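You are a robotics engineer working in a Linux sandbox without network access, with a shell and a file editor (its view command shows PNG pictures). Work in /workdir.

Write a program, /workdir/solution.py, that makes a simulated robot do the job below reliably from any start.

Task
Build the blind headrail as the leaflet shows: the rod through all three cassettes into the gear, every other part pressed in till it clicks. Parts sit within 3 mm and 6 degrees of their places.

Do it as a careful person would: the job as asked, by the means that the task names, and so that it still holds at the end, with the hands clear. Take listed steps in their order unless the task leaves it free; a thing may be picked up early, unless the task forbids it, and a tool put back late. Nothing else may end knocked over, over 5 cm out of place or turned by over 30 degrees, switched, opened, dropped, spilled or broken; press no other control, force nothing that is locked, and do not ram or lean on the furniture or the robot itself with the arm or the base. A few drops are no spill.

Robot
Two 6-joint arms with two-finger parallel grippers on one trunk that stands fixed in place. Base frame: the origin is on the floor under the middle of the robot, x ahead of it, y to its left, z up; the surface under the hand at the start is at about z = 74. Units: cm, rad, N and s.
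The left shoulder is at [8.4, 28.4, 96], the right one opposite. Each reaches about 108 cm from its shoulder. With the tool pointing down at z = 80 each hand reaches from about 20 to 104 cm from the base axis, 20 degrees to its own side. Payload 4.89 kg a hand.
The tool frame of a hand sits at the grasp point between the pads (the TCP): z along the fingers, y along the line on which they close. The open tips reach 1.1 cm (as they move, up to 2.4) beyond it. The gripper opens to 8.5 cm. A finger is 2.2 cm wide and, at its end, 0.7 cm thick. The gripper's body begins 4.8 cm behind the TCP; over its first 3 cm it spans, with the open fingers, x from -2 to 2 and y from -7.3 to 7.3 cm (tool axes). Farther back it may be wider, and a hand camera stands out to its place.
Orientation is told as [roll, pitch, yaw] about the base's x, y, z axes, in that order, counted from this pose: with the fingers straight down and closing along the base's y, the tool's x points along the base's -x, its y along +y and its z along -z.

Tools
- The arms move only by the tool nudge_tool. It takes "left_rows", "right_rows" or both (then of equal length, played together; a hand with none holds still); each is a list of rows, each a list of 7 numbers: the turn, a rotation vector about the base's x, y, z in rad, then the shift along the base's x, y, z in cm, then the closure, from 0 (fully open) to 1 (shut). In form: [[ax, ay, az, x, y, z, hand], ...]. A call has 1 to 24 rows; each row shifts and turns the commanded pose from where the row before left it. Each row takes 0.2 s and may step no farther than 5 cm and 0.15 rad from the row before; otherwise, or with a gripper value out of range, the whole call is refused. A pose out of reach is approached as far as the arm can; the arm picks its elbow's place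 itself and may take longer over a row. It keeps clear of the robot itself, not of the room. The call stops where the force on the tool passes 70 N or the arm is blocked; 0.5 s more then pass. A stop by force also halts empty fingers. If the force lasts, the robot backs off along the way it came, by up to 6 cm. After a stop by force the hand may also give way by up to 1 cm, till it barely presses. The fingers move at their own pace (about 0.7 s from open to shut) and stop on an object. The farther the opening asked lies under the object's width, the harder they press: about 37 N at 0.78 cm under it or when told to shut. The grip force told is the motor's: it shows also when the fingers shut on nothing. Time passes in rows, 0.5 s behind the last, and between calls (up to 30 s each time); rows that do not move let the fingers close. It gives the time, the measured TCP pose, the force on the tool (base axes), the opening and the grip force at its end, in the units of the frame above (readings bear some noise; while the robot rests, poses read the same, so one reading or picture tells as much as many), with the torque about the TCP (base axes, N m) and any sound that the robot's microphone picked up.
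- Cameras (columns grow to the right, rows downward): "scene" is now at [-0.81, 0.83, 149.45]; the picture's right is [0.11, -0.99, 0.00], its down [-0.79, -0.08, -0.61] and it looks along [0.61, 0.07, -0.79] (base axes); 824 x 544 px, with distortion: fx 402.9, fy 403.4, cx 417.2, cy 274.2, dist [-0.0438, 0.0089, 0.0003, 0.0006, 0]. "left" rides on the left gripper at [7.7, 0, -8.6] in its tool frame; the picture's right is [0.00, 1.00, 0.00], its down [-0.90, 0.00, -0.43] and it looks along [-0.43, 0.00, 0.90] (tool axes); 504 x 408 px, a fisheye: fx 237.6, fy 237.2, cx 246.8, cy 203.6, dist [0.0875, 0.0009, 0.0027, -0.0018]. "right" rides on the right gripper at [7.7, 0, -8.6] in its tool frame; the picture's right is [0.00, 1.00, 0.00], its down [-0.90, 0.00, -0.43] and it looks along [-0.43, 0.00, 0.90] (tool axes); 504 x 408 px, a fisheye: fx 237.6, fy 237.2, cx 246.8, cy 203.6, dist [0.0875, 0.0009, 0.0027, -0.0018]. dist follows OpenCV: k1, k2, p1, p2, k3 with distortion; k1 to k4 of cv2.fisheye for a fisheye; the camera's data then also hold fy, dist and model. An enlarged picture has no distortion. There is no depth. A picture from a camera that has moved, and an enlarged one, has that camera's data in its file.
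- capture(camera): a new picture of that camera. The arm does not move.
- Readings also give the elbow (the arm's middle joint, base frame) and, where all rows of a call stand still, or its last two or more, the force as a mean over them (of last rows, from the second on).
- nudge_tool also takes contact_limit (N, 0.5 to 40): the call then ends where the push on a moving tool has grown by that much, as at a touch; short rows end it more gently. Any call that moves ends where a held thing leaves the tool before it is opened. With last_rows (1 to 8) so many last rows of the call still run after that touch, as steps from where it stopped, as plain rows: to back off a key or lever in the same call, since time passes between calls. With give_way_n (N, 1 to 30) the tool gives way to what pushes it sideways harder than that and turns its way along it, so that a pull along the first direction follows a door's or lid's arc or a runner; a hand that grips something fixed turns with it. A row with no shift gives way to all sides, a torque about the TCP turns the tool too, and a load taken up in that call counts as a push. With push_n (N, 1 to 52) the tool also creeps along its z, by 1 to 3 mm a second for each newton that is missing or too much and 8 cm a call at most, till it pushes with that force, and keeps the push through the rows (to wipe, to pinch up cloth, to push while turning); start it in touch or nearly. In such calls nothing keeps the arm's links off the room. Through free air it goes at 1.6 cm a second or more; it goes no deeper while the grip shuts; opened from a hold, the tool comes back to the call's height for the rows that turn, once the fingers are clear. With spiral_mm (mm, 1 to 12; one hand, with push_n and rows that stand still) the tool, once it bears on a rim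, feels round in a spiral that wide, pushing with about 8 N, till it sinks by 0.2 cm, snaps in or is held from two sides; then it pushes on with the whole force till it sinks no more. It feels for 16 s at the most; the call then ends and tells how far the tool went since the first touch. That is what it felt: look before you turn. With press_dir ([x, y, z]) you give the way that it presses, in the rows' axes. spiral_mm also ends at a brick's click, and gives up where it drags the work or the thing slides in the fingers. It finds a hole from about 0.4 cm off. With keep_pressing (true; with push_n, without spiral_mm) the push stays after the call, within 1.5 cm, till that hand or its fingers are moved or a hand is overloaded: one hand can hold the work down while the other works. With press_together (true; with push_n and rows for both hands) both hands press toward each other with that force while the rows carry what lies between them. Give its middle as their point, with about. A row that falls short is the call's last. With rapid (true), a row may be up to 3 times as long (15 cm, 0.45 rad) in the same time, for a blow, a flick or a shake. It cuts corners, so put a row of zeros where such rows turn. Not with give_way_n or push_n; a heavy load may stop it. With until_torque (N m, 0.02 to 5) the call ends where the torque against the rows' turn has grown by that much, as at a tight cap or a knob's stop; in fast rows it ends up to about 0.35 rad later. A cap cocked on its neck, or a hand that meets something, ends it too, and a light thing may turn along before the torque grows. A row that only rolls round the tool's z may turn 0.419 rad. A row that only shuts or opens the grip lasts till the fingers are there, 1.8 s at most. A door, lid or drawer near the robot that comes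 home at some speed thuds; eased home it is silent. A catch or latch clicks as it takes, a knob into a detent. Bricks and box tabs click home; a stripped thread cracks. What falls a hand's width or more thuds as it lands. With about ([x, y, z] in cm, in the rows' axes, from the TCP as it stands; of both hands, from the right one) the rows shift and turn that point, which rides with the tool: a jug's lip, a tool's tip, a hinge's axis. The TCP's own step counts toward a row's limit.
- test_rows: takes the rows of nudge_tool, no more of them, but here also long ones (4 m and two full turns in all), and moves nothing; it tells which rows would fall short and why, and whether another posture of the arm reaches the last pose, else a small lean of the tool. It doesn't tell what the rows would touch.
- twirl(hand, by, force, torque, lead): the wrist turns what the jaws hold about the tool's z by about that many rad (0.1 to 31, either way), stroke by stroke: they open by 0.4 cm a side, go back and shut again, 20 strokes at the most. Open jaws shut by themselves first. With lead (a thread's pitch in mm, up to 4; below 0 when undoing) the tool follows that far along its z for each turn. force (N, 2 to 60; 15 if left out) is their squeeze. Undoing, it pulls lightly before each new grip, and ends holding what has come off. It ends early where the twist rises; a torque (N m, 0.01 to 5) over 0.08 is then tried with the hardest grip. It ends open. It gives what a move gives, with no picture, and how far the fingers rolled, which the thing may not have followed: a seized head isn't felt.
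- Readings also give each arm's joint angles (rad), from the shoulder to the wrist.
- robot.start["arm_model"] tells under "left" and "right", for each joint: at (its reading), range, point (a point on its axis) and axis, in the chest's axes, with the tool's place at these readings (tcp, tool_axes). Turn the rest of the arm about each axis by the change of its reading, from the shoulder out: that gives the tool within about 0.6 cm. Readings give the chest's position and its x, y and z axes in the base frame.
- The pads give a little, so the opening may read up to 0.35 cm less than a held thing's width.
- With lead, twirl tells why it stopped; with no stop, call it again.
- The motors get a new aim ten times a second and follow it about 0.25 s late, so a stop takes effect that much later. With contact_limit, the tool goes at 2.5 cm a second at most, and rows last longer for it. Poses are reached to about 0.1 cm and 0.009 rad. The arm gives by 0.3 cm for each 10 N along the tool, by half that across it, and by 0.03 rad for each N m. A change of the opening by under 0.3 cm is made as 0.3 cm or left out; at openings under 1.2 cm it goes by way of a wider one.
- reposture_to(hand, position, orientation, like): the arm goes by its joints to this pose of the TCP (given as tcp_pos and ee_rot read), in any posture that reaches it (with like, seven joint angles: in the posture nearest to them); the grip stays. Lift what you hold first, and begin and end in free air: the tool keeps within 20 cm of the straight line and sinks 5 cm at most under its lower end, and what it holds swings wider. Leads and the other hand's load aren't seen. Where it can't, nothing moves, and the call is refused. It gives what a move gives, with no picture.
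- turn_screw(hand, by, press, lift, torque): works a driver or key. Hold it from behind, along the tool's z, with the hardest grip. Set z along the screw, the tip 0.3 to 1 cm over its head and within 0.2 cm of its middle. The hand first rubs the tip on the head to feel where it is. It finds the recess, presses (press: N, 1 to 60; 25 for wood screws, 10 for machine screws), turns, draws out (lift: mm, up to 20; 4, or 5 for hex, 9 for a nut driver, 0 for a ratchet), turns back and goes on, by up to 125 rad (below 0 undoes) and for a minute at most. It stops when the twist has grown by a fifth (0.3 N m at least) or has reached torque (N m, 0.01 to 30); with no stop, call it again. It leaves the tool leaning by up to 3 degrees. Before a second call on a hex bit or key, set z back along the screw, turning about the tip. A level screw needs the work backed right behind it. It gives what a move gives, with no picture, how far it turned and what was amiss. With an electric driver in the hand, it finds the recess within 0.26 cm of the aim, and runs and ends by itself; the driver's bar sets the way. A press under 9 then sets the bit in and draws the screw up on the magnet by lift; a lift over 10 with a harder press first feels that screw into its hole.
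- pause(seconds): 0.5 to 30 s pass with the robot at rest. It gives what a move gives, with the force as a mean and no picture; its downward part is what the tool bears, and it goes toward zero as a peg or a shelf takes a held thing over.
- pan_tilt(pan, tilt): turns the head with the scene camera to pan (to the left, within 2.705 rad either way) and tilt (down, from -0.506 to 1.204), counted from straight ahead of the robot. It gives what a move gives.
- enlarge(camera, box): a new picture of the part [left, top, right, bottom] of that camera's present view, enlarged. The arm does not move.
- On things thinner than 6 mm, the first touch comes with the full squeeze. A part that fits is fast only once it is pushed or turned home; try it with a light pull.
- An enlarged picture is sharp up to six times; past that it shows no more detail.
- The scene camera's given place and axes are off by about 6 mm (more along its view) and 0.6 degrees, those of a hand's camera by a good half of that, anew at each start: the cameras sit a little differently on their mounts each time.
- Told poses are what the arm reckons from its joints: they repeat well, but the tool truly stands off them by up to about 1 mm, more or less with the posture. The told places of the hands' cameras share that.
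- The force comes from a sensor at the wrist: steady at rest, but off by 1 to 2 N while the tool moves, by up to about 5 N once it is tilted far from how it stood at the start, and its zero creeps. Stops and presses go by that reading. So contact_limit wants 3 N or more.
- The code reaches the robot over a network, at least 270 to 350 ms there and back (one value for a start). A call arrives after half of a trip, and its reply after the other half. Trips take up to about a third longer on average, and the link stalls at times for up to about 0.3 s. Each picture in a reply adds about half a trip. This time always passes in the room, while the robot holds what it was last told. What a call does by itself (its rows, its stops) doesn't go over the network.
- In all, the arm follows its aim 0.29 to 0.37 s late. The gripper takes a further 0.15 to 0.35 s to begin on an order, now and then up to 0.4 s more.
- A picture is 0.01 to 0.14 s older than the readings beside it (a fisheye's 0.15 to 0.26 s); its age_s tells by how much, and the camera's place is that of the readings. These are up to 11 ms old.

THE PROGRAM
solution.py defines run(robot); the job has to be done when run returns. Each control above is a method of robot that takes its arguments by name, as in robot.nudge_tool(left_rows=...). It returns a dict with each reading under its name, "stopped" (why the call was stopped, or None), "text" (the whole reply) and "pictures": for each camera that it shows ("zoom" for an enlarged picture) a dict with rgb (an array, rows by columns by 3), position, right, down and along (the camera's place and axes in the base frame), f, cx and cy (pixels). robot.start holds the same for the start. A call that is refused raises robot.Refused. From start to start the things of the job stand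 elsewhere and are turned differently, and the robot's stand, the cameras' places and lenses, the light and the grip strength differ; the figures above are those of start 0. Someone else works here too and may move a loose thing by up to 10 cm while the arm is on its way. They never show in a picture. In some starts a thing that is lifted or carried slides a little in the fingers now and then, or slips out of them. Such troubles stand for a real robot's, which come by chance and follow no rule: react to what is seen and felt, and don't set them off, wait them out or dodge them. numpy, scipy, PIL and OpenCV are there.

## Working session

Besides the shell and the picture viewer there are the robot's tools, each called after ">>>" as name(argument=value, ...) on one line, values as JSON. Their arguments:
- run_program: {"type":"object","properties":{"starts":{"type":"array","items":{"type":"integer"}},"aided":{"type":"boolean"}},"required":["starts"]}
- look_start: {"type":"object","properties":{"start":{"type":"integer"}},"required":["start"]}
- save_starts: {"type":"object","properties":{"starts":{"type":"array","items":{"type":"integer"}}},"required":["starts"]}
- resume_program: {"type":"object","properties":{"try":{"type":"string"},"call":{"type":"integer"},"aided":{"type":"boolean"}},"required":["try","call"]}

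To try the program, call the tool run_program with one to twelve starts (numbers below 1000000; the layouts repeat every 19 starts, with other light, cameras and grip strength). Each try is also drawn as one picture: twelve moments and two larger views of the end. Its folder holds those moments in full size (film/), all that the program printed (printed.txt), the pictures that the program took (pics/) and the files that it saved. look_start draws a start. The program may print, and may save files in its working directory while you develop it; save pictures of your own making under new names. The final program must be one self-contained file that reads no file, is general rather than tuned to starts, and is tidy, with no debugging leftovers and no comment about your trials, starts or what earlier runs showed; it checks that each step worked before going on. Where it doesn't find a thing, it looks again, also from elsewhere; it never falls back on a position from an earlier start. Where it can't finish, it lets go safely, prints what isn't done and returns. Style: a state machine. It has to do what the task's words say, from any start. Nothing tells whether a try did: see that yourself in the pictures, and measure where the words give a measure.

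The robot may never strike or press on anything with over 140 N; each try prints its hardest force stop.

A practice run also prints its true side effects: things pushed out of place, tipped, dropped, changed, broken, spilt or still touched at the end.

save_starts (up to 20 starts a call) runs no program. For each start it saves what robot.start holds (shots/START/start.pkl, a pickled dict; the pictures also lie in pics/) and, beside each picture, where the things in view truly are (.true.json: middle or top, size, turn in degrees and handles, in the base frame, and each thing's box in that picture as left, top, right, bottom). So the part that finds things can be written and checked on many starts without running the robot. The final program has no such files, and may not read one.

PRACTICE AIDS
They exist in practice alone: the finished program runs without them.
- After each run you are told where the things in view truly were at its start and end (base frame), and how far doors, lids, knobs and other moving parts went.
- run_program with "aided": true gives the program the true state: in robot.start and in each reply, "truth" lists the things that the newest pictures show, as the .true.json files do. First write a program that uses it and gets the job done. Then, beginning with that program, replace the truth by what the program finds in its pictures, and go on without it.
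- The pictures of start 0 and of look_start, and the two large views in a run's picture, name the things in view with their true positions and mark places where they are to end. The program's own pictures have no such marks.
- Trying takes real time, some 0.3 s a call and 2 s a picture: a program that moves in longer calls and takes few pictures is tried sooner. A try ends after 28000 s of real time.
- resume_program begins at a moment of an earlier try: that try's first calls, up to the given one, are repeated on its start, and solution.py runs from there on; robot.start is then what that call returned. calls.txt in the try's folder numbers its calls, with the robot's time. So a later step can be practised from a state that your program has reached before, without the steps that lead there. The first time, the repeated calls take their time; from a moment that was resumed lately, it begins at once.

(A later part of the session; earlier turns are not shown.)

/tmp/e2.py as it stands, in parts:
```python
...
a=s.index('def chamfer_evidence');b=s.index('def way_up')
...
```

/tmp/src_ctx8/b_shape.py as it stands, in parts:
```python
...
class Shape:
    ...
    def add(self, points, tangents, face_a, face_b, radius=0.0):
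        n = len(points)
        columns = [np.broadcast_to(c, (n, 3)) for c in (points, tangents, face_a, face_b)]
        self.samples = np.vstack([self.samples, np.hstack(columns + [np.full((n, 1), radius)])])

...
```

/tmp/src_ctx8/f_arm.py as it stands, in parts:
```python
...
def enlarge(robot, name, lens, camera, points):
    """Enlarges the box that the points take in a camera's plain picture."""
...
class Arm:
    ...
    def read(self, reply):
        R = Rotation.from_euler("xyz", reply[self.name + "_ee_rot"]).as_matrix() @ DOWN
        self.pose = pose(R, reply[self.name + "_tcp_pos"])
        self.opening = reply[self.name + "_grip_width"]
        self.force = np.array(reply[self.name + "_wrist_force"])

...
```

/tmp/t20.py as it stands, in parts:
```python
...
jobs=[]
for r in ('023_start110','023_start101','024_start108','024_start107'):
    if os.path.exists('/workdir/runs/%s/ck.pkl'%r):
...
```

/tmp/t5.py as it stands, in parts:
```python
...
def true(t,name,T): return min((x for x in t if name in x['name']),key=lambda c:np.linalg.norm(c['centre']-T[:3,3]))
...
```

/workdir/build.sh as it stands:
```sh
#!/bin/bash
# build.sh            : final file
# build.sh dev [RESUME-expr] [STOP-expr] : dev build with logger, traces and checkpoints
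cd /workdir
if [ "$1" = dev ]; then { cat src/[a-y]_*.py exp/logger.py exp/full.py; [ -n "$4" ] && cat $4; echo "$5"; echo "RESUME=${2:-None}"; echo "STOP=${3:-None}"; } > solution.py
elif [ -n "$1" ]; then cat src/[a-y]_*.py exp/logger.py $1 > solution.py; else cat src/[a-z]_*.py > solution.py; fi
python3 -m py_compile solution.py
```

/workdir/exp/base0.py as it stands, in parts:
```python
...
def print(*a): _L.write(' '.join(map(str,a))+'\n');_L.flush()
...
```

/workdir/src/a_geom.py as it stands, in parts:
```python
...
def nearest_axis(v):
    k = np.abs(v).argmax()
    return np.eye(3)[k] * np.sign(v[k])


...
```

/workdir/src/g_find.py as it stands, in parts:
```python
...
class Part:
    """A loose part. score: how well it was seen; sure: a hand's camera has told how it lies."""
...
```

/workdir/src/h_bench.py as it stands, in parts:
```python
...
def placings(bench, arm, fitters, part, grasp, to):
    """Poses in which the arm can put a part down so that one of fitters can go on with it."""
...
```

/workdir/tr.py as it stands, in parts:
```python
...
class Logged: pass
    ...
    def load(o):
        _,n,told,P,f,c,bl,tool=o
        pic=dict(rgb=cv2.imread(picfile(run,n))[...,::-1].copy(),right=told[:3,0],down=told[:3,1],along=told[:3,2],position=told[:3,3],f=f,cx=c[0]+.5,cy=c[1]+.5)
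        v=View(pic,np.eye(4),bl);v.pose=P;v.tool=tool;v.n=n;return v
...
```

```bash
cd /workdir && cat > /tmp/audit.py <<'EOF'
import sys,glob,re,collections
for d in sorted(sum([glob.glob('/workdir/runs/%s*'%p) for p in sys.argv[1:]],[])):
    try: L=open(d+'/out.txt').read().split('\n')
    except: continue
    seq=[];cur=None;snaps=0;tilts=[]
    picks=[];n=0;insp=0
    for l in L:
        if 'heard: snap' in l: snaps+=1
        if l.startswith('== PICK '): n+=1
        if l.startswith('== INSPECT '): insp+=1
        if '> seating' in l and 'clicked True' in l: picks.append('%d/%d'%(n,insp));n=insp=0;tilts.append(l.split('tilt')[-1].strip())
    print(d[14:],'snaps',snaps,' '.join(picks),'rest %d/%d'%(n,insp),'tilts',' '.join(tilts))
EOF
python3 /tmp/audit.py 022 023 029 030
```

```text
022_start1 snaps 7 2/1 2/1 2/1 3/1 2/1 2/1 1/1 rest 0/0 tilts 0 0 0 0 0 0 0
022_start11 snaps 6 2/1 6/3 2/1 3/2 5/3 3/2 rest 0/0 tilts 0 0 0 0 0 0
022_start12 snaps 7 2/1 3/1 2/1 2/1 2/1 1/1 1/1 rest 0/0 tilts 0 0 0 0 0 0 0
022_start13 snaps 7 2/2 2/1 2/1 2/1 3/2 2/1 2/1 rest 0/0 tilts 0 0 0 0 0 0 0
022_start14 snaps 7 2/1 2/1 2/1 2/1 2/1 1/1 1/1 rest 0/0 tilts 0 0 0 0 1 0 0
022_start15 snaps 7 3/2 3/2 2/1 2/1 5/3 2/1 3/2 rest 0/0 tilts 0 0 0 0 0 0 0
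022_start16 snaps 7 2/1 2/1 5/2 4/2 3/1 2/1 1/1 rest 0/0 tilts 0 0 0 0 0 0 0
022_start17 snaps 7 2/1 3/1 2/1 2/1 3/2 1/0 1/1 rest 0/0 tilts 0 0 0 0 0 0 0
022_start18 snaps 7 2/1 2/1 4/3 3/1 3/1 1/1 1/1 rest 0/0 tilts 0 0 0 0 0 0 0
022_start5 snaps 6 2/1 3/1 2/1 3/1 3/1 2/2 rest 0/4 tilts 0 0 0 0 0 0
022_start7 snaps 7 2/1 2/1 2/1 3/2 2/1 1/1 1/1 rest 0/0 tilts 0 0 0 0 3 0 0
022_start8 snaps 7 3/1 2/1 3/1 2/1 3/1 1/1 1/1 rest 0/0 tilts 0 0 0 0 1 0 0
023_start100 snaps 7 2/1 5/1 4/2 5/1 3/1 4/1 7/5 rest 0/0 tilts 0 0 0 0 0 0 0
023_start101 snaps 5 4/3 3/2 2/1 4/1 6/2 rest 6/5 tilts 0 0 0 0 0
023_start102 snaps 0  rest 2/2 tilts 
023_start103 snaps 0  rest 3/1 tilts 
023_start104 snaps 0  rest 2/1 tilts 
023_start105 snaps 5 7/4 5/2 2/1 2/1 6/2 rest 33/1 tilts 0 0 0 0 0
023_start106 snaps 1  rest 2/1 tilts 
023_start107 snaps 0  rest 4/6 tilts 
023_start108 snaps 6 6/3 7/5 6/3 4/1 6/3 30/2 rest 7/5 tilts 0 0 0 0 1 0
023_start109 snaps 0  rest 3/2 tilts 
023_start110 snaps 6 3/2 2/1 2/1 4/2 3/1 7/1 rest 6/5 tilts 0 0 0 0 0 0
023_start111 snaps 0  rest 2/1 tilts 
029_start200 snaps 7 2/1 2/1 2/1 2/1 4/2 2/1 1/1 rest 0/0 tilts 0 0 0 0 0 0 0
029_start201 snaps 6 2/1 2/1 2/1 2/1 3/2 1/1 rest 0/0 tilts 0 0 0 0 0 0
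029_start202 snaps 7 2/1 4/1 2/1 2/1 2/1 1/1 1/1 rest 0/0 tilts 0 0 0 0 0 0 0
029_start203 snaps 7 2/1 2/1 2/1 2/1 3/1 2/1 2/1 rest 0/0 tilts 0 0 0 0 1 0 0
029_start204 snaps 7 3/2 2/0 2/1 2/1 2/1 1/1 1/1 rest 0/0 tilts 0 0 0 0 0 0 0
029_start205 snaps 7 2/1 2/1 2/1 2/1 4/2 4/1 1/1 rest 0/0 tilts 0 0 0 0 0 0 0
029_start206 snaps 0  rest 0/0 tilts 
030_start206 snaps 7 2/1 2/1 4/2 2/1 3/1 2/1 1/1 rest 0/0 tilts 0 0 0 0 0 0 0
030_start207 snaps 7 2/1 2/1 2/1 2/1 6/1 1/1 1/1 rest 0/0 tilts 0 0 0 0 0 0 0
030_start208 snaps 7 2/1 2/1 2/1 5/3 3/1 1/1 1/1 rest 0/0 tilts 0 0 0 0 0 0 0
030_start209 snaps 7 2/1 2/1 2/1 3/1 3/1 1/1 1/1 rest 0/0 tilts 0 0 0 0 0 0 0
030_start210 snaps 7 2/1 3/2 3/3 4/2 2/1 1/1 1/1 rest 0/0 tilts 0 0 0 0 0 0 0
030_start211 snaps 7 3/2 2/1 2/1 2/1 3/1 1/1 1/1 rest 0/0 tilts 0 0 0 0 0 0 0
030_start212 snaps 6 3/2 2/0 4/2 2/1 3/2 1/1 rest 0/0 tilts 0 0 0 0 0 0
```

```bash
cd /workdir && sed -i "s/('023_start110','023_start101','024_start108','024_start107')/('030_start207','030_start209','030_start210','030_start212')/" /tmp/t20.py && (for k in plug clip; do timeout 500 python3 /tmp/t20.py $k 14 > /tmp/o_$k.txt 2>&1 & done; wait; cat /tmp/o_plug.txt /tmp/o_clip.txt | cut -c1-120); sed -n 1,22p src/d_models.py; for s in 206 207 208; do awk '/^== PUSH_ROD/{p=1} p&&/^== SURVEY/{exit} p' runs/030_start$s/out.txt | tail -16 | head -9 | cut -c1-150; echo; done
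```

```text
8
plug ((-1, 0, 0), 'atM') 4
plug ((-1, 0, 0), 'tM') 10
plug ((0, -1, 0), 'atM') 1
plug ((0, -1, 0), 'tM') 13
plug ((0, 0, -1), 'ttM') 14
plug ((0, 0, 1), 'M') 12
plug ((0, 0, 1), 'aM') 2
plug ((0, 1, 0), 'atM') 1
plug ((0, 1, 0), 'tM') 13
plug ((1, 0, 0), 'atM') 4
plug ((1, 0, 0), 'tM') 10
8
Traceback (most recent call last):
  File "/tmp/t20.py", line 30, in <module>
    b.loose=[];part=Part(kind,next(placings(b,a,F,part,g,to)),1,True)
                              ~~~~^^^^^^^^^^^^^^^^^^^^^^^^^^^
StopIteration
# ----------------------------------------------------------------------------------------------
# The things of the job. The channel's frame: origin under its middle, x from the gear's end to
# the plug's end, z up. A part's frame: origin in its middle, axes as when it is mounted.
# ----------------------------------------------------------------------------------------------

TABLE_HEIGHT, BOARD_THICKNESS = 74.0, 0.9
BOARD_HALF = np.array([43.0, 16.0])
ROD_RESTS = [((x - 0.5, -11.7, 0), (x + 0.5, -7.3, 1.2)) for x in (-15.0, 9.0)]
CHANNEL_HALF_LENGTH, CHANNEL_HALF_WIDTH = 18.0, 1.695
WALL_THICKNESS, WALL_TOP, FLOOR_TOP = 0.228, 3.15, 0.25
GEAR_SEAT, CASSETTE_SEATS, PLUG_SEAT, CLIP_SEATS = -17.75, (-11.2, 0.0, 11.2), 16.9, (-5.6, 5.6)
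ROD_HALF_LENGTH, ROD_HALF_WIDTH, ROD_HEIGHT, ROD_ON_RESTS = 16.6, 0.25, 1.95, 1.4
LEAFLET_SIZE, LEAFLET_LEAN = (42.0, 29.7), 27.0
PLUG_ROUNDING, PLUG_CHAMFER = 0.08, 0.075


def board_shape():
    """The frame of the board: origin on top of its middle, x along it."""
    shape = Shape(0.6)
    for rim in (0.0, 0.8):
        shape.rectangle((0, 0, 0), Z, (BOARD_HALF[0] - rim) * X, (BOARD_HALF[1] - rim) * Y)
    return shape
   [472] t=884.6 r 2 8 [56.25, -23.92, 78.24] [0.003, -0.002, -1.569] F [-0.1, -1.0, -0.7] w 0.0 g 37.8  
   [473] t=890.2 r 23 8 [56.24, -17.37, 78.27] [0.003, -0.002, -1.569] F [-0.1, -0.9, -1.3] w 0.0 g 38.1  
   [474] enlarge right 
  > find_rail 0.2s yaw -90.03 sup 0.87 marks 0.58 moved [-0.02  0.03  0.05] 0.01deg TRUE d=[-0.02  0.04  0.05] yaw -90.0 tilt 0
   [475] t=893.5 r 8 8 [56.24, -15.34, 78.18] [0.003, -0.002, -1.569] F [-0.1, -1.0, -1.0] w 0.0 g 37.0  
   [476] t=898.1 r 18 8 [56.22, -13.33, 78.2] [0.003, -0.002, -1.569] F [0.4, -1.7, -1.4] w 0.0 g 37.7  
   [477] t=899.7 r 3  [56.23, -13.73, 78.24] [0.003, -0.002, -1.569] F [0.4, -0.8, -0.5] w 0.0 g 37.7  
   [478] t=902.1 r 7  [56.29, -13.74, 82.61] [0.003, -0.002, -1.569] F [0.4, -1.1, -1.3] w 0.0 g 37.9  
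   [479] t=904.3 r 3  [56.29, -13.74, 82.62] [0.003, -0.002, -1.569] F [0.4, -1.1, -1.0] w 4.0 g 0.0  

   [416] t=835.5 r 2 8 [66.33, -28.75, 78.27] [-0.004, 0.0, -1.574] F [-0.4, -0.7, 0.0] w 0.0 g 35.4  
   [417] t=841.1 r 23 8 [66.32, -22.22, 78.2] [-0.004, 0.0, -1.574] F [0.0, -0.4, 0.0] w 0.0 g 34.2  
   [418] enlarge right 
  > find_rail 0.2s yaw -90.48 sup 0.86 marks 0.55 moved [-0.01  0.04  0.  ] -0.06deg TRUE d=[0.04 0.08 0.  ] yaw -90.0 tilt 0
   [419] t=844.6 r 8 8 [66.32, -20.28, 78.21] [-0.004, 0.0, -1.574] F [0.2, -0.7, -1.2] w 0.0 g 34.1  
   [420] t=849.2 r 18 8 [66.34, -18.24, 78.22] [-0.004, 0.0, -1.574] F [-0.1, -0.5, 0.2] w 0.0 g 34.0  
   [421] t=850.9 r 3  [66.34, -18.64, 78.24] [-0.004, 0.0, -1.574] F [0.1, -0.3, -0.3] w 0.0 g 35.6  
   [422] t=853.4 r 7  [66.33, -18.64, 82.63] [-0.004, 0.0, -1.574] F [0.0, 0.7, -0.2] w 0.0 g 35.0  
   [423] t=855.6 r 3  [66.33, -18.64, 82.63] [-0.004, 0.0, -1.574] F [-0.2, 0.8, 0.1] w 4.0 g 0.1  

   [496] t=971.9 r 2 8 [61.36, -23.95, 78.3] [0.0, -0.004, -1.573] F [0.2, -0.7, 0.4] w 0.0 g 27.4  
   [497] t=977.6 r 23 8 [61.43, -17.29, 78.26] [0.0, -0.004, -1.573] F [0.7, -0.9, 0.2] w 0.0 g 29.4  
   [498] enlarge right 
  > find_rail 0.2s yaw -89.86 sup 0.90 marks 0.56 moved [-0.01  0.05  0.06] -0.01deg TRUE d=[-0.07  0.15  0.06] yaw -90.0 tilt 0
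   [499] t=981.0 r 8 8 [61.34, -15.34, 78.28] [0.0, -0.004, -1.573] F [0.2, -1.0, 0.2] w 0.0 g 26.9  
   [500] t=985.7 r 18 8 [61.32, -13.32, 78.25] [0.0, -0.004, -1.573] F [0.1, -0.8, -0.5] w 0.0 g 27.0  
   [501] t=987.4 r 3  [61.31, -13.7, 78.26] [0.0, -0.004, -1.573] F [0.6, -0.3, 0.0] w 0.0 g 29.7  
   [502] t=989.8 r 7  [61.34, -13.69, 82.64] [0.0, -0.004, -1.573] F [0.1, -0.4, -0.6] w 0.0 g 29.5  
   [503] t=992.1 r 3  [61.33, -13.68, 82.63] [0.0, -0.004, -1.573] F [0.2, -0.7, -0.2] w 4.0 g 0.0  
```

```bash
cd /workdir && ls shots/0 shots/0/pics start0/pics; python3 - <<'EOF'
import json,glob
for f in glob.glob('/workdir/shots/0/pics/*scene*.true.json'):
    j=json.load(open(f))
    print(json.dumps(j)[:2600])
EOF
ls runs/030_start206/film
```

```text
shots/0:
pics
start.pkl

shots/0/pics:
000_left.json
000_left.png
000_left.true.json
000_right.json
000_right.png
000_right.true.json
000_scene.json
000_scene.png
000_scene.true.json

start0/pics:
000_left.json
000_left.png
000_right.json
000_right.png
000_scene.json
000_scene.png
{"time_s": 0.0, "things": [{"name": "drive rod", "centre": [45.8, 5.0, 76.3], "size": [33.2, 0.5, 0.5], "yaw": -90.0, "tilt": 0, "foot_top_z": [76.1, 76.6], "box": [343, 304, 495, 320]}, {"name": "winder gear", "centre": [40.3, 6.1, 76.5], "size": [3.5, 3.4, 4.6], "yaw": 43.0, "tilt": 90, "foot_top_z": [74.6, 78.5], "box": [396, 319, 423, 348]}, {"name": "cord cassette", "centre": [63.6, 4.3, 76.3], "size": [5.2, 2.8, 4.2], "yaw": 26.0, "tilt": 90, "foot_top_z": [74.9, 77.7], "box": [416, 237, 440, 264]}, {"name": "cord cassette", "centre": [52.6, -17.0, 76.3], "size": [5.2, 2.8, 4.2], "yaw": -93.0, "tilt": 90, "foot_top_z": [74.9, 77.7], "box": [505, 283, 532, 308]}, {"name": "cord cassette", "centre": [74.8, -15.3, 75.4], "size": [5.2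, 2.8, 4.2], "yaw": 16.0, "tilt": 90, "foot_top_z": [74.0, 76.8], "box": [496, 215, 519, 238]}, {"name": "end plug", "centre": [61.2, -42.1, 75.5], "size": [1.8, 2.8, 4.4], "yaw": -90.0, "tilt": 106, "foot_top_z": [74.0, 77.0], "box": [611, 267, 633, 285]}, {"name": "mounting clip", "centre": [51.4, 45.6, 75.2], "size": [2.0, 4.0, 1.6], "yaw": -18.0, "tilt": 13, "foot_top_z": [74.0, 76.5], "box": [240, 273, 260, 286]}, {"name": "mounting clip", "centre": [75.7, 29.3, 74.8], "size": [2.0, 4.0, 1.6], "yaw": -79.0, "tilt": 0, "foot_top_z": [74.0, 75.6], "box": [336, 207, 345, 222]}, {"name": "headrail work board", "centre": [55.3, 2.0, 75.0], "size": [86.0, 32.0, 2.1], "yaw": -90.0, "tilt": 0, "foot_top_z": [74.0, 76.1], "box": [234, 222, 637, 363]}, {"name": "headrail channel", "centre": [56.3, 8.0, 76.6], "size": [36.0, 3.4, 3.4], "yaw": -90.0, "tilt": 0, "foot_top_z": [74.9, 78.3], "box": [332, 257, 488, 289]}]}
00_0s.png
01_33s.png
02_80s.png
03_158s.png
04_220s.png
05_309s.png
06_428s.png
07_592s.png
08_774s.png
09_955s.png
10_1116s.png
11_1239s.png
```

```bash
cd /workdir && python3 - <<'EOF'
import cv2
im=cv2.imread('start0/pics/000_scene.png');print(im.shape)
cv2.imwrite('/tmp/a.png',cv2.resize(im[180:400,220:660],None,fx=3.5,fy=3.5,interpolation=cv2.INTER_CUBIC))
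EOF
```

```text
(544, 824, 3)
```

View /tmp/a.png

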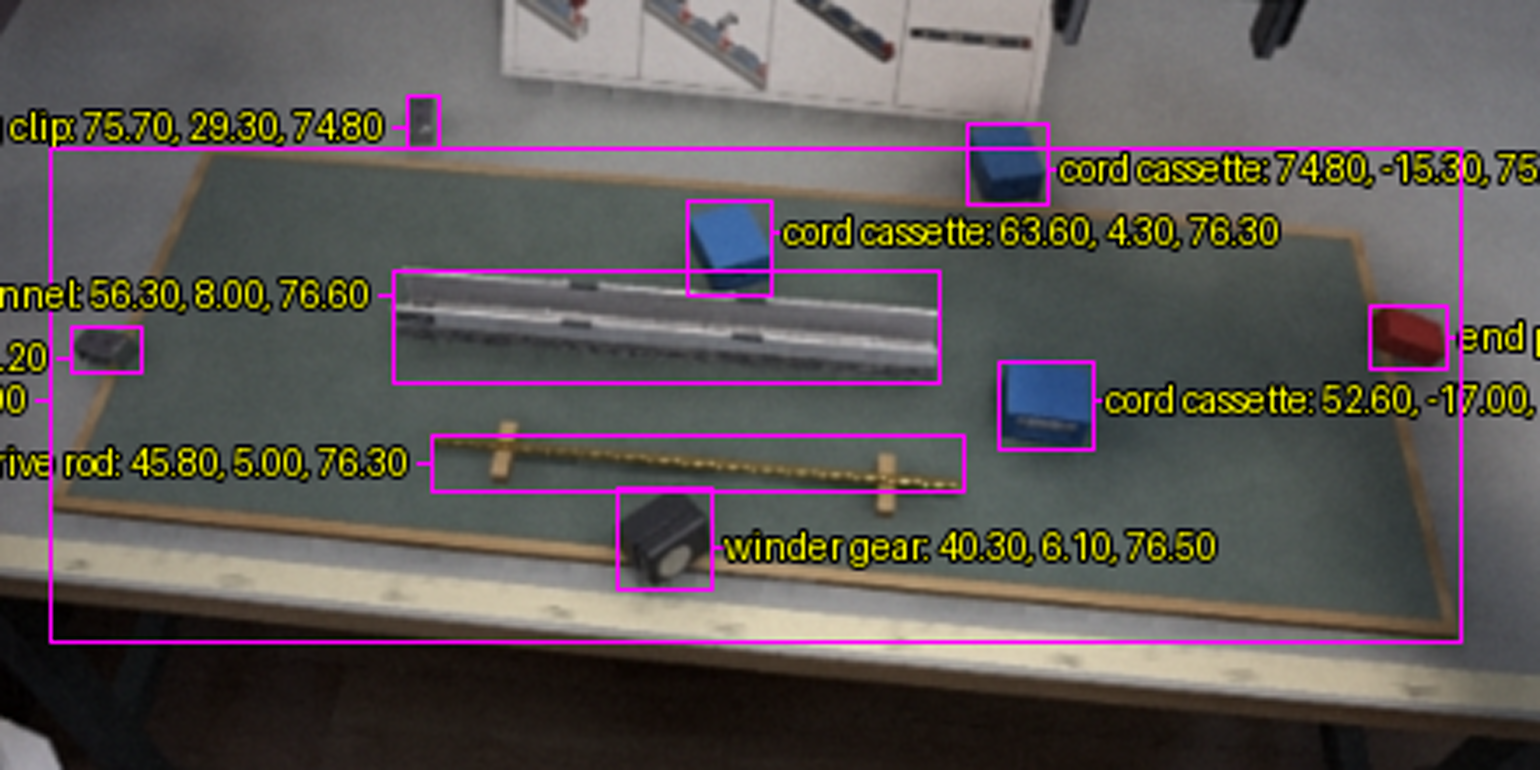

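```bash
cd /workdir && ls runs | tr '\n' ' ' | cut -c1-1500; echo; ls exp; for d in runs/0[12]*; do [ -f $d/out.txt ] || continue; awk -v d=$d '/^== PUSH_ROD/{p=1} /^== SURVEY/{p=0} p&&/CONTACT/{print d, $0}' $d/out.txt | cut -c1-170; done | head -30; grep -h "ROD_TAIL_HOME *=\|ROD_TAIL_HOME = \|, ROD_TAIL_HOME =" runs/*/solution.py | sort | uniq -c
```

```text
020_start0 020_start2 020_start3 021_start0 021_start10 021_start4 021_start5 021_start6 021_start7 021_start8 021_start9 022_start1 022_start11 022_start12 022_start13 022_start14 022_start15 022_start16 022_start17 022_start18 022_start5 022_start7 022_start8 023_start100 023_start101 023_start102 023_start103 023_start104 023_start105 023_start106 023_start107 023_start108 023_start109 023_start110 023_start111 024_start101 024_start102 024_start103 024_start105 024_start107 024_start108 024_start110 025_start103 025_start104 025_start106 025_start107 025_start108 025_start109 025_start111 026_start103 026_start107 026_start108 026_start111 027_start103 027_start104 027_start107 027_start108 027_start109 027_start111 028_start104 029_start200 029_start201 029_start202 029_start203 029_start204 029_start205 029_start206 030_start206 030_start207 030_start208 030_start209 030_start210 030_start211 030_start212 031_start212 

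base0.py
drops.py
e1.py
e2.py
e3.py
e4.py
e5.py
full.py
logger.py
plugs.pkl
thaw.py
runs/025_start107    [804] t=1481.7 r 24 8 [66.23, -20.28, 78.72] [0.002, 0.0, -1.583] F [0.2, 0.3, 1.3] w 0.0 g 31.2 CONTACT 
runs/025_start107    [816] t=1508.9 r 23 14 [66.38, -9.75, 79.04] [0.002, 0.002, -1.583] F [-0.1, 0.7, 2.8] w 0.0 g 30.6 CONTACT 
runs/025_start107    [825] t=1524.1 r 7 5 [66.35, -13.54, 78.97] [0.002, -0.002, -1.585] F [0.0, -0.4, 1.4] w 0.0 g 30.0 CONTACT 
runs/025_start107    [855] t=1574.8 r 7 5 [66.16, -15.63, 78.89] [0.005, 0.0, -1.579] F [-0.1, 0.0, 1.0] w 0.0 g 31.8 CONTACT 
runs/025_start107    [885] t=1625.1 r 7 5 [66.2, -12.56, 78.99] [0.003, 0.002, -1.581] F [0.2, -0.1, 0.8] w 0.0 g 31.9 CONTACT 
runs/025_start107    [915] t=1675.2 r 7 5 [66.15, -9.59, 79.08] [0.003, 0.003, -1.579] F [-0.3, 0.2, 1.5] w 0.0 g 32.6 CONTACT 
runs/025_start107    [945] t=1725.5 r 7 5 [66.15, -6.89, 79.17] [0.002, 0.002, -1.576] F [0.4, 0.0, 1.2] w 0.0 g 32.4 CONTACT 
runs/025_start111    [742] t=1358.6 r 24 8 [57.41, -29.9, 78.76] [-0.002, 0.003, -1.555] F [-0.6, -0.2, 1.0] w 0.0 g 34.9 CONTACT 
runs/025_start111    [753] t=1382.7 r 10 14 [57.33, -24.76, 78.92] [0.0, 0.007, -1.554] F [-0.7, 2.6, 6.7] w 0.0 g 34.0 CONTACT 
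runs/025_start111    [762] t=1398.5 r 7 5 [57.3, -28.51, 78.8] [-0.002, 0.004, -1.555] F [0.0, 0.8, 1.7] w 0.0 g 35.7 CONTACT 
runs/025_start111    [798] t=1468.2 r 19 8 [57.44, -14.95, 78.71] [0.002, -0.006, -1.55] F [0.9, -0.4, 2.0] w 0.0 g 35.5 CONTACT 
     22 ROD_TIP_THREADED, ROD_LAST_STRETCH, ROD_TAIL_HOME = 1.3, 19.5, 15.65
```

```bash
cd /workdir && cat > solution.py <<'EOF'
import numpy as np, cv2
def run(robot):
    def tell(tag, r):
        t = robot.enlarge(camera="scene", box=[250,200,600,380])["truth"]
        g = {x["name"]: x["centre"] for x in t}
        print(tag, r["right_tcp_pos"], r["right_wrist_force"], (r.get("stopped") or "")[:30], "rod", g.get("drive rod"), "gear", g.get("winder gear"), "ch", g.get("headrail channel"))
    tell("start", robot.start)
    for k in range(8):
        r = robot.nudge_tool(right_rows=[[0,0,0,0,0.06,0,1]]*2+[[0,0,0,0,0,0,1]]*2)
        tell(k, r)
        if abs(r["right_wrist_force"][1]) > 9: break
    robot.nudge_tool(right_rows=[[0,0,0,0,-0.3,0,1]]*2)
    p = robot.enlarge(camera="scene", box=[340,80,520,230])["pictures"]["zoom"]
    cv2.imwrite("leaf.png", np.asarray(p["rgb"])[..., ::-1])
EOF
```

```text
(no output)
```

>>> resume_program(try="030_start206", call=476, aided=true)

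```text
start 206: the program ran to its end; ended at 912 s after 13 calls; force stops 0; side effects: rail channel is still touched; picture: runs/032_start206/film.png
truly, at the start (base frame, cm): drive rod middle [45.8, 0.0, 76.3], turned -90.0 degrees; winder gear middle [56.2, 41.6, 76.1], turned 70.0 degrees; cord cassette middle [68.3, -5.6, 76.3], turned 125.0 degrees; cord cassette middle [73.1, -37.0, 75.9], turned 98.0 degrees; cord cassette middle [55.0, -44.6, 76.3], turned 106.0 degrees; end plug middle [59.9, -23.7, 75.8], turned -42.0 degrees; mounting clip middle [49.2, 36.0, 75.7], turned 36.0 degrees; mounting clip middle [50.1, 13.1, 75.7], turned -47.0 degrees; headrail channel middle [56.3, 3.0, 76.6], turned -90.0 degrees; headrail work board middle [55.3, -3.0, 75.0], turned -90.0 degrees
truly, at the end (base frame, cm): drive rod middle [56.3, 4.5, 76.8], turned -90.0 degrees; winder gear middle [56.4, 21.1, 77.5], turned -90.0 degrees; cord cassette middle [56.4, 14.5, 77.3], turned 90.0 degrees; cord cassette middle [56.4, 3.3, 77.3], turned 90.0 degrees; cord cassette middle [56.4, -7.9, 77.3], turned 90.0 degrees; end plug middle [67.2, -17.0, 75.8], turned 138.0 degrees; mounting clip middle [49.2, 36.0, 75.7], turned 36.0 degrees; mounting clip middle [50.1, 13.1, 75.7], turned -47.0 degrees; headrail work board middle [55.3, -3.0, 75.0], turned -90.0 degrees; headrail channel middle [56.4, 3.3, 76.6], turned -90.0 degrees; headrail leaflet middle [96.1, -2.6, 87.3], turned -74.0 degrees
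start [56.2, -13.31, 78.23] [0.4, -1.7, -1.4]  rod [56.3, 4.4, 76.8] gear [56.3, 21.1, 77.5] ch [56.3, 3.3, 76.6]
0 [56.23, -13.23, 78.23] [0.3, -1.6, -1.5]  rod [56.3, 4.5, 76.8] gear [56.3, 21.1, 77.5] ch [56.3, 3.3, 76.6]
1 [56.23, -13.16, 78.25] [0.4, -3.4, -1.3]  rod [56.3, 4.5, 76.8] gear [56.4, 21.1, 77.5] ch [56.3, 3.3, 76.6]
2 [56.23, -13.1, 78.25] [0.0, -6.3, -1.4]  rod [56.3, 4.6, 76.8] gear [56.4, 21.2, 77.5] ch [56.3, 3.4, 76.6]
3 [56.24, -13.06, 78.25] [0.0, -7.3, -0.7]  rod [56.3, 4.6, 76.8] gear [56.4, 21.2, 77.5] ch [56.3, 3.4, 76.6]
4 [56.24, -12.97, 78.25] [-0.4, -9.7, 0.0]  rod [56.3, 4.7, 76.8] gear [56.4, 21.3, 77.5] ch [56.4, 3.5, 76.6]
```

```bash
cd /workdir && ./build.sh && python3 - <<'EOF'
s=open('/tmp/t20.py').read()
s=s.replace("b.loose=[];part=Part(kind,next(placings(b,a,F,part,g,to)),1,True)","""b.loose=[];T=next((T for top in (to,nearest_axis(-g.tool[:3,2])) for T in placings(b,a,F,part,g,top)),None)
        if T is None: chain.append('NOPLACE');break
        part=Part(kind,T,1,True)""")
open('/tmp/t20.py','w').write(s)
EOF
(for k in clip gear; do timeout 270 python3 /tmp/t20.py $k 12 > /tmp/o_$k.txt 2>&1 & done; wait;  timeout 270 python3 /tmp/t20.py cassette 10 > /tmp/o_cassette.txt 2>&1; cat /tmp/o_clip.txt /tmp/o_gear.txt /tmp/o_cassette.txt | cut -c1-120)
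```

```text
8
clip ((-1, 0, 0), 'atM') 8
clip ((-1, 0, 0), 'tM') 4
clip ((0, -1, 0), 'atM') 1
clip ((0, -1, 0), 'tM') 11
clip ((0, 0, -1), 'ttM') 12
clip ((0, 0, 1), 'M') 10
clip ((0, 0, 1), 'aM') 2
clip ((0, 1, 0), 'atM') 1
clip ((0, 1, 0), 'tM') 11
clip ((1, 0, 0), 'atM') 5
clip ((1, 0, 0), 'tM') 7
8
gear ((-1, 0, 0), 'atM') 4
gear ((-1, 0, 0), 'tM') 8
gear ((0, -1, 0), 'atM') 1
gear ((0, -1, 0), 'tM') 11
gear ((0, 0, -1), 'ttM') 12
gear ((0, 0, 1), 'M') 12
gear ((0, 1, 0), 'atM') 2
gear ((0, 1, 0), 'tM') 10
gear ((1, 0, 0), 'atM') 4
gear ((1, 0, 0), 'tM') 8
8
cassette ((-1, 0, 0), 'atM') 5
cassette ((-1, 0, 0), 'tM') 5
cassette ((0, -1, 0), 'atM') 2
cassette ((0, -1, 0), 'tM') 8
cassette ((0, 0, -1), 'ttM') 10
cassette ((0, 0, 1), 'M') 10
cassette ((0, 1, 0), 'atM') 1
cassette ((0, 1, 0), 'tM') 9
cassette ((1, 0, 0), 'atM') 3
cassette ((1, 0, 0), 'tM') 7
```

```bash
cd /workdir && (timeout 500 python3 /tmp/t20.py clip 14 > /tmp/o1.txt 2>&1 & timeout 500 python3 /tmp/t20.py clip 40 5 > /tmp/o2.txt 2>&1; wait; cat /tmp/o1.txt /tmp/o2.txt | cut -c1-120)
```

```text
8
[-0. -0. -1.] ['a', 'NOPLACE'] [-11.8   5.5   0.8]
clip ((-1, 0, 0), 'atM') 7
clip ((-1, 0, 0), 'tM') 7
clip ((0, -1, 0), 'tM') 14
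clip ((0, 0, -1), 'aNOPLACE') 1
clip ((0, 0, -1), 'ttM') 13
clip ((0, 0, 1), 'M') 13
clip ((0, 0, 1), 'aM') 1
clip ((0, 1, 0), 'atM') 1
clip ((0, 1, 0), 'tM') 13
clip ((1, 0, 0), 'atM') 6
clip ((1, 0, 0), 'tM') 8
```

```bash
cd /workdir && ./build.sh && awk 'length>120{print FILENAME": "FNR}' solution.py; python3 - <<'EOF'
import ast,re,collections
s=open('/workdir/solution.py').read();t=ast.parse(s)
names=set()
for n in ast.walk(t):
    if isinstance(n,(ast.FunctionDef,ast.ClassDef)): names.add(n.name)
for n in t.body:
    if isinstance(n,ast.Assign):
        for x in ast.walk(n):
            if isinstance(x,ast.Name) and isinstance(x.ctx,ast.Store): names.add(x.id)
print([n for n in names if len(re.findall(r'\b%s\b'%n,s,re.I))<2])
print(len(s.split('\n')),'lines', re.findall(r'open\(|truth|pickle|import .*',s))
EOF
sed -n 175,245p src/g_find.py; sed -n 318,500p src/g_find.py; cp solution.py /workdir/final_v1.py
```

```text
[]
2640 lines ['import enum', 'import functools', 'import itertools', 'import dataclass', 'import cv2', 'import numpy as np', 'import least_squares', 'import ConvexHull', 'import Rotation']
    return max((refine([view], shape, start, spread) for start in (T, best)),
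               key=lambda found: merit([view], shape, found))


def settle(view, kind, T, floor):
    """The pose made level, if the part seems to lie flat on a floor at this height."""
    up = max((T[:3, :3] @ axis for axis in (*kind.ups, *np.eye(3), *-np.eye(3))), key=lambda up: up[2])
    R = aligning(up, Z) @ T[:3, :3]
    height = floor + kind.drop(R)
    if angle(up, Z) > 4 or abs(T[2, 3] - height) > 0.35:
        return T
    level = pose(R, view.on_plane(view.project(T[:3, 3]), height))
    return refine([view], kind.shape, level, LEVEL, (0.15, 0.1, 0.07))


def plug_merit(view, T):
    """The plug has few edges, so how well it covers what is red counts too."""
    red, mask = view.colours["red"] > 0.15, outline(view, T, PLUG.box)
    covered = (red & mask).sum() / max((red | mask).sum(), 1)
    return 60 * support([view], PLUG.shape, T) + 100 * covered + 100 * min(covered, 0.85)


def find_held(view, shape, T):
    """The pose of a held part, which may have slid and turned between the pads."""
    x, y, z = view.tool[:3, :3].T
    seeds = [turned(T, y, swing) for swing in range(-48, 49, 4)]
    slides = grid(np.zeros(3), 1.8, 0.15)[:, :2] @ (x, z)
    guesses = [(shifted(T, aside * y), spread, likely) for aside in (0, -0.15, 0.15)
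               for spread, likely in ((UNMOVED, 1.0), (UNTURNED, 0.7), (IN_HAND, 0.3))]
    slid = search(view, shape, seeds, np.vstack([slides + aside * y for aside in (0, -0.15, 0.15)]), 0.15)
    guesses += [(start, IN_HAND, 0.0) for start in distinct((start for _, start in slid), 5, 3)]
    bonus, found = 6 + 0.05 * len(view.edges(shape, T)[0]), []
    for start, spread, likely in guesses:
        fit = refine([view], shape, start, spread, (0.3, 0.2, 0.12, 0.07)[spread is UNMOVED:], view.tool)
        score = plug_merit(view, fit) if shape is PLUG.shape else merit([view], shape, fit)
        found.append((score + likely * bonus, fit))
    return max(found, key=lambda item: item[0])[1]


def find_rail(view, rail, T):
    """The pose of the channel in a close view; None if it isn't near T."""
    rail = rail.joined(RIBS, np.zeros(3))
    marks = rail.crosswise()
    found = find_again(view, rail, T, 1.0, 2.4, ON_BOARD)
    along = found[:3, 0]
    found = shifted(found, along * (along @ (T - found)[:3, 3]))
    shift = max(np.arange(-1.2, 1.21, 0.06), key=lambda d: merit([view], marks, shifted(found, d * along)) - 8 * abs(d))
    T = refine([view], rail, shifted(found, shift * along), ON_BOARD, (0.15, 0.1, 0.06))
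    return T if support([view], rail, T) > 0.45 and support([view], marks, T) > 0.25 else None


def floor_darkness(views, channel, end):
    """How much darker the channel's floor is at one end (-1 or 1) than farther in."""
    ratios = []
    for view in views:
        levels = []
        for x in (16.9, 14.9):
            points = grid((end * x, 0, FLOOR_TOP), (0.6, 1.0), 0.1)
            free = ~hidden_by(apply(inv(channel), view.eye), points, CHANNEL.boxes)
            points = apply(channel, points[free])
            points = points[view.shows(points)]
            if len(points) > 40:
                levels.append(np.median(sample(view.smooth, view.project(points))) + 5)
        if len(levels) == 2:
            ratios.append(np.log(levels[1] / levels[0]))
    return float(np.median(ratios)) if ratios else 0.0


def label_evidence(views, T):
    """Above 0 if the views show lettering on top of a gear at this pose, below 0 if it is bare."""
    xs, ys = np.meshgrid(np.linspace(-1.25, -0.85, 5), np.linspace(-1.15, 1.15, 60), indexing="ij")


def hints(view, height, masked):
    """Where a view suggests a part: (colour, place) each. masked: (pose, box) of known things."""
    scale = view.scale(view.on_plane(view.centre, height))
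    free = np.ones(view.rgb.shape[:2], bool)
    for T, box in masked:
        free &= ~outline(view, T, box, 0.25 * scale)
    found = []
    for colour in ("blue", "red"):
        mask = view.colours[colour] > 0.25
        found += [(colour, uv) for uv in peaks(mask & free, scale, 3 * scale, 0.5)]
        mask = cv2.erode((view.colours[colour] > 0.45).astype(np.uint8), np.ones((5, 5)))
        free &= cv2.dilate(mask, np.ones((13, 13))) == 0
    brightness = np.log(view.smooth.mean(2) + 8)
    filled = cv2.morphologyEx(brightness, cv2.MORPH_CLOSE, np.ones((int(7.5 * scale),) * 2))
    dark = np.minimum(filled - brightness, 0.6) * free
    found += [("dark", uv) for uv in peaks(dark, 1.2 * scale, 4 * scale, 0.2)]
    maps = np.maximum(view.edge_maps(2) - 0.35, 0)[:, :-1, :-1]
    maps = [cv2.GaussianBlur(m * cv2.resize(free.astype(np.float32), m.shape[::-1]), (0, 0), 0.6 * scale)
            for m in maps]
    crossing = np.sort(maps, axis=0)[:-3].sum(0)
    found += [("grey", 2 * uv) for uv in peaks(crossing, 0.2 * scale, 1.3 * scale, 0.035)]
    return [(colour, view.on_plane(uv, height)) for colour, uv in found]


def changes(earlier, views, board, gone, known):
    """Where views differ from earlier pictures, the clearest first. gone, known: (pose, box) of things."""
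    height, found = board[2, 3] + 2.0, []
    for old, view in zip(earlier, views):
        scale = view.scale(view.on_plane(view.centre, height))
        change = np.sqrt(view.smooth + 4) - np.sqrt(smoothed(old) + 4)
        change = np.abs(change - np.median(change[::4, ::4], axis=(0, 1))).max(2) > 0.55
        change = cv2.morphologyEx(change.astype(np.float32), cv2.MORPH_OPEN, np.ones((3, 3)))
        for things, weight in ((gone, 0.04), (known, 0.0)):
            for T, box in things:
                change[outline(view, T, box, 0.6 * scale)] *= weight
        strength = cv2.GaussianBlur(change, (0, 0), scale)
        found += [(strength[v, u], view.on_plane((u, v), height)) for u, v in peaks(change, scale, 4 * scale, 0.015)]
    places = []
    for _, place in sorted(found, key=lambda item: -item[0]):
        if on_table(board, place) and all(np.linalg.norm(place - other) > 3.5 for other in places):
            places.append(place)
    return places


def best_view(views, place):
    """The view that has the place farthest from its border."""
    def inside(view):
        uv = view.project(place)
        return np.minimum(uv, view.size - uv).min() / view.scale(place)

    return max(views, key=inside)


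def still_there(views, part):
    view, shape = best_view(views, part.place), part.kind.shape
    T = refine([view], shape, part.pose, [0.3, 0.3, 0.1, 0.03, 0.03, 0.05], (0.35, 0.25, 0.15))
    return (distance(T, part.pose) < 0.6 and support([view], shape, T) > 0.5
            and looks_like(view, part.kind, T))


def find_parts(views, board, masked, kinds, any_side=False):
    """All loose parts of these kinds that the views show, the clearest first."""
    found, tried = [], []
    for view in views:
        for (colour, place), kind in itertools.product(hints(view, board[2, 3] + 1, masked), kinds):
            if (colour != kind.colour or not on_table(board, place)
                    or any(k is kind and np.linalg.norm(place - p) < 1.0 for k, p in tried)):
                continue
            tried.append((kind, place))
            best = best_view(views, place)
            seeds = resting_poses(kind, kind.ups if any_side or kind is not CLIP else kind.ups[:1], place, board)
            poses = find_near(best, kind, seeds, LOOSE if abs(rim_gap(board, place)[0]) < 3.5 else LEVEL)
            found += [Part(kind, T, support([best], kind.shape, T)) for T in poses[:1]]
    parts = []
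    for part in sorted(found, key=lambda p: -p.score):
        if part.score > 0.5 and not any(overlap(part, other) for other in parts):
            parts.append(part)
    return parts


def on_table(board, place):
    x, y, _ = apply(inv(board), place)
    return abs(x) < 63 and -21 < y < 50


def overlap(a, b):
    return min(box_distance(p.place, q.pose, q.kind.box) - 0.8 * p.kind.half.min()
               for p, q in ((a, b), (b, a))) < 0


def find_rod(views, board):
    """The pose of the rod, from the brass that the views show; None if there is too little."""
    height = board[2, 3] + ROD_ON_RESTS
    points = []
    for view in views:
        rows, columns = np.nonzero(view.colours["brass"][::2, ::2] > 0.3)
        points.append(view.on_plane(2.0 * np.column_stack([columns, rows]), height)[:, :2])
    points = np.unique(np.round(np.vstack(points) / 0.25), axis=0) * 0.25
    if len(points) < 40:
        return None
    best = None
    for yaw in np.arange(-90, 90, 1.0):
        along, across = (points @ rot(Z, yaw)[:2, :2]).T
        counts, bounds = np.histogram(across, np.arange(across.min(), across.max() + 1, 0.3))
        counts = np.convolve(counts, [1, 1, 1], "same")
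        if best is None or counts.max() > best[0]:
            middle = bounds[counts.argmax()] + 0.15
            best = counts.max(), yaw, middle, np.sort(along[np.abs(across - middle) < 0.6])
    _, yaw, middle, along = best
    covered = np.searchsorted(along, along + 2 * ROD_HALF_LENGTH + 0.5) - np.arange(len(along))
    along = along[covered.argmax():][:covered.max()]
    if along[-1] - along[0] < 13:
        return None
    T = pose(rot(Z, yaw), rot(Z, yaw) @ [(along[0] + along[-1]) / 2, middle, height])
    return refine(views, ROD, T, [1, 0.3, 0.03, 0.002, 0.002, 0.02], (0.5, 0.3, 0.2), T)


def place_rod(views, board):
    """The pose of the loose rod from two close views, which also tell how high its ends lie."""
    T = find_rod(views[:1], board)
    if T is None:
        return None
    ends = apply(T, np.outer((-1, 1), ROD_HALF_LENGTH * X))
    rays = (views[0].eye - ends) / (views[0].eye - ends)[:, 2:]

    def brass(line):
        points = np.linspace(*line, 80)
        points = points[views[1].shows(points)]
        return np.clip(sample(views[1].colours["brass"], views[1].project(points)), 0, 0.5).sum() if len(points) else 0

    rises = itertools.product(np.arange(-2.2, 6, 0.2), repeat=2)
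    a, b = max((ends + rays * np.c_[[u, v]] for u, v in rises), key=brass)
    T = pose(aligning(unit((b - a) * (1, 1, 0)), b - a) @ rot(Z, heading(b - a)), (a + b) / 2)
    for view, reach in zip(views, (10.5, 1.0)):
        T = refine(views, ROD, slide_rod(view, T, reach), [0.2, 0.3, 0.3, 0.002, 0.02, 0.02], (0.3, 0.2, 0.12), T)
    heights = apply(inv(board) @ T, np.outer((-1, 1), ROD_HALF_LENGTH * X))[:, 2]
    for level in (ROD_ON_RESTS, ROD_HALF_WIDTH):
        if np.abs(heights - level).max() < 0.27:
            T = pose(rot(Z, heading(T[:3, 0])), [*T[:2, 3], board[2, 3] + level])
    return T if support(views, ROD, T) > 0.25 else None


def slide_rod(view, T, reach):
    """The rod's pose moved along its axis to where the view shows its brass and its edges."""
    step = 0.05
    spare = round(reach / step)
    xs = (np.arange(-spare, round(2 * ROD_HALF_LENGTH / step) + spare) + 0.5) * step - ROD_HALF_LENGTH
    points = apply(T, np.outer(xs, X))
    side = unit(np.cross(T[:3, 0], view.eye - T[:3, 3]))
    uv = view.project(points + np.linspace(-0.55, 0.55, 23)[:, None, None] * side)
    brass = np.sort(sample(view.colours["brass"], uv[5:-5]), axis=0)[-3]
    brightness = np.log(sample(view.smooth, uv).mean(2) + 8)
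    glare = brightness[9:-9].max(0) - np.maximum(brightness[0], brightness[-1])
    votes = view.shows(points) * np.clip(np.maximum(brass - 0.2, glare - 0.5), -0.1, 0.1)
    sums = np.convolve(votes, np.ones(len(xs) - 2 * spare), "valid")
    shifts = np.arange(-spare, spare + 1)
    return shifted(T, shifts[(sums - 0.01 * np.abs(shifts)).argmax()] * step * T[:3, 0])


def find_held_rod(own, scene, T):
    """The pose of the held rod, which may have slid and swung between the pads; None if it is gone."""
    x, y, z = own.tool[:3, :3].T
    grip = own.tool[:3, 3] + 2.0 * z
    seeds = [pose(None, grip) @ pose(rot(y, swing)) @ pose(None, -grip) @ T for swing in np.arange(-15, 15.1, 0.5)]
    start = search(scene, ROD, seeds, np.outer(np.arange(-1.0, 1.01, 0.1), z), 0.1)[0][1]
    poses = [refine([own, scene], ROD, slide_rod(scene, first, 5.0), [0.2, 0.08, 0.2, 0.002, 0.02, 0.003],
                    (0.25, 0.15, 0.1), own.tool) for first in (T, start)]
    best = max(poses, key=lambda found: merit([scene], ROD, found))
    if support([scene], ROD, best) < 0.3:
        return None
    ends = apply(inv(T) @ best, np.outer((-1, 1), ROD_HALF_LENGTH * X))
    if np.abs(ends[:, 2]).max() > 0.45:
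        return best
    unturned = T @ pose(None, ends.mean(0) * X)
    return refine([own], ROD, unturned, [0.01, 0.04, 0.005, 0.001, 0.001, 0.002], (0.2, 0.1), own.tool)
```

```bash
cd /workdir && cmp solution.py final_v1.py && echo same && wc -l solution.py && tail -40 solution.py && ls runs | tail -5
```

```text
same
2639 solution.py
                arm.move(shifted(arm.aim, 4 * Z))
        self.release_channel()
        if any(len(arm.load) for arm in self.arms):
            return State.PUT_BACK
        return State.SURVEY if self.calibrated else State.FIND_BENCH

    def put_back(self):
        arm = self.arm
        if not any(self.bring(arm, shifted(self.taken_at, up * Z)) for up in (LIFT, 2 * LIFT)):
            print(f"The {arm.name} hand finds no way back, and puts down what it holds where it is.")
        self.lay_down(arm)
        return State.SURVEY

    def lay_down(self, arm):
        """Lowers what a hand holds till something bears it, and lets go."""
        lowest = placed(arm.aim, np.vstack([arm.load, hand_spheres(round(arm.opening, 1))]))[:, 2].min()
        arm.move(shifted(arm.aim, (self.bench.board[2, 3] - 2.5 - lowest) * Z), 0.25, contact_limit=3)
        arm.let_go(arm.opening + 1.2)
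        arm.move(backed_off(arm.aim), 1.0)

    def give_up(self):
        print("Not done: " + ", ".join(name_of(kind) for kind, _ in self.steps) + ".")
        for arm in self.arms:
            if len(arm.load):
                self.lay_down(arm)
        self.release_channel()
        self.park(self.arms)
        return State.DONE


def is_seated(off):
    return distance(off, pose()) < 0.27 and turn_between(off, pose()) < 5


def name_of(kind):
    return "rod" if kind is ROD else kind.name


def run(robot):
    Job(robot).run()
030_start210
030_start211
030_start212
031_start212
032_start206
```

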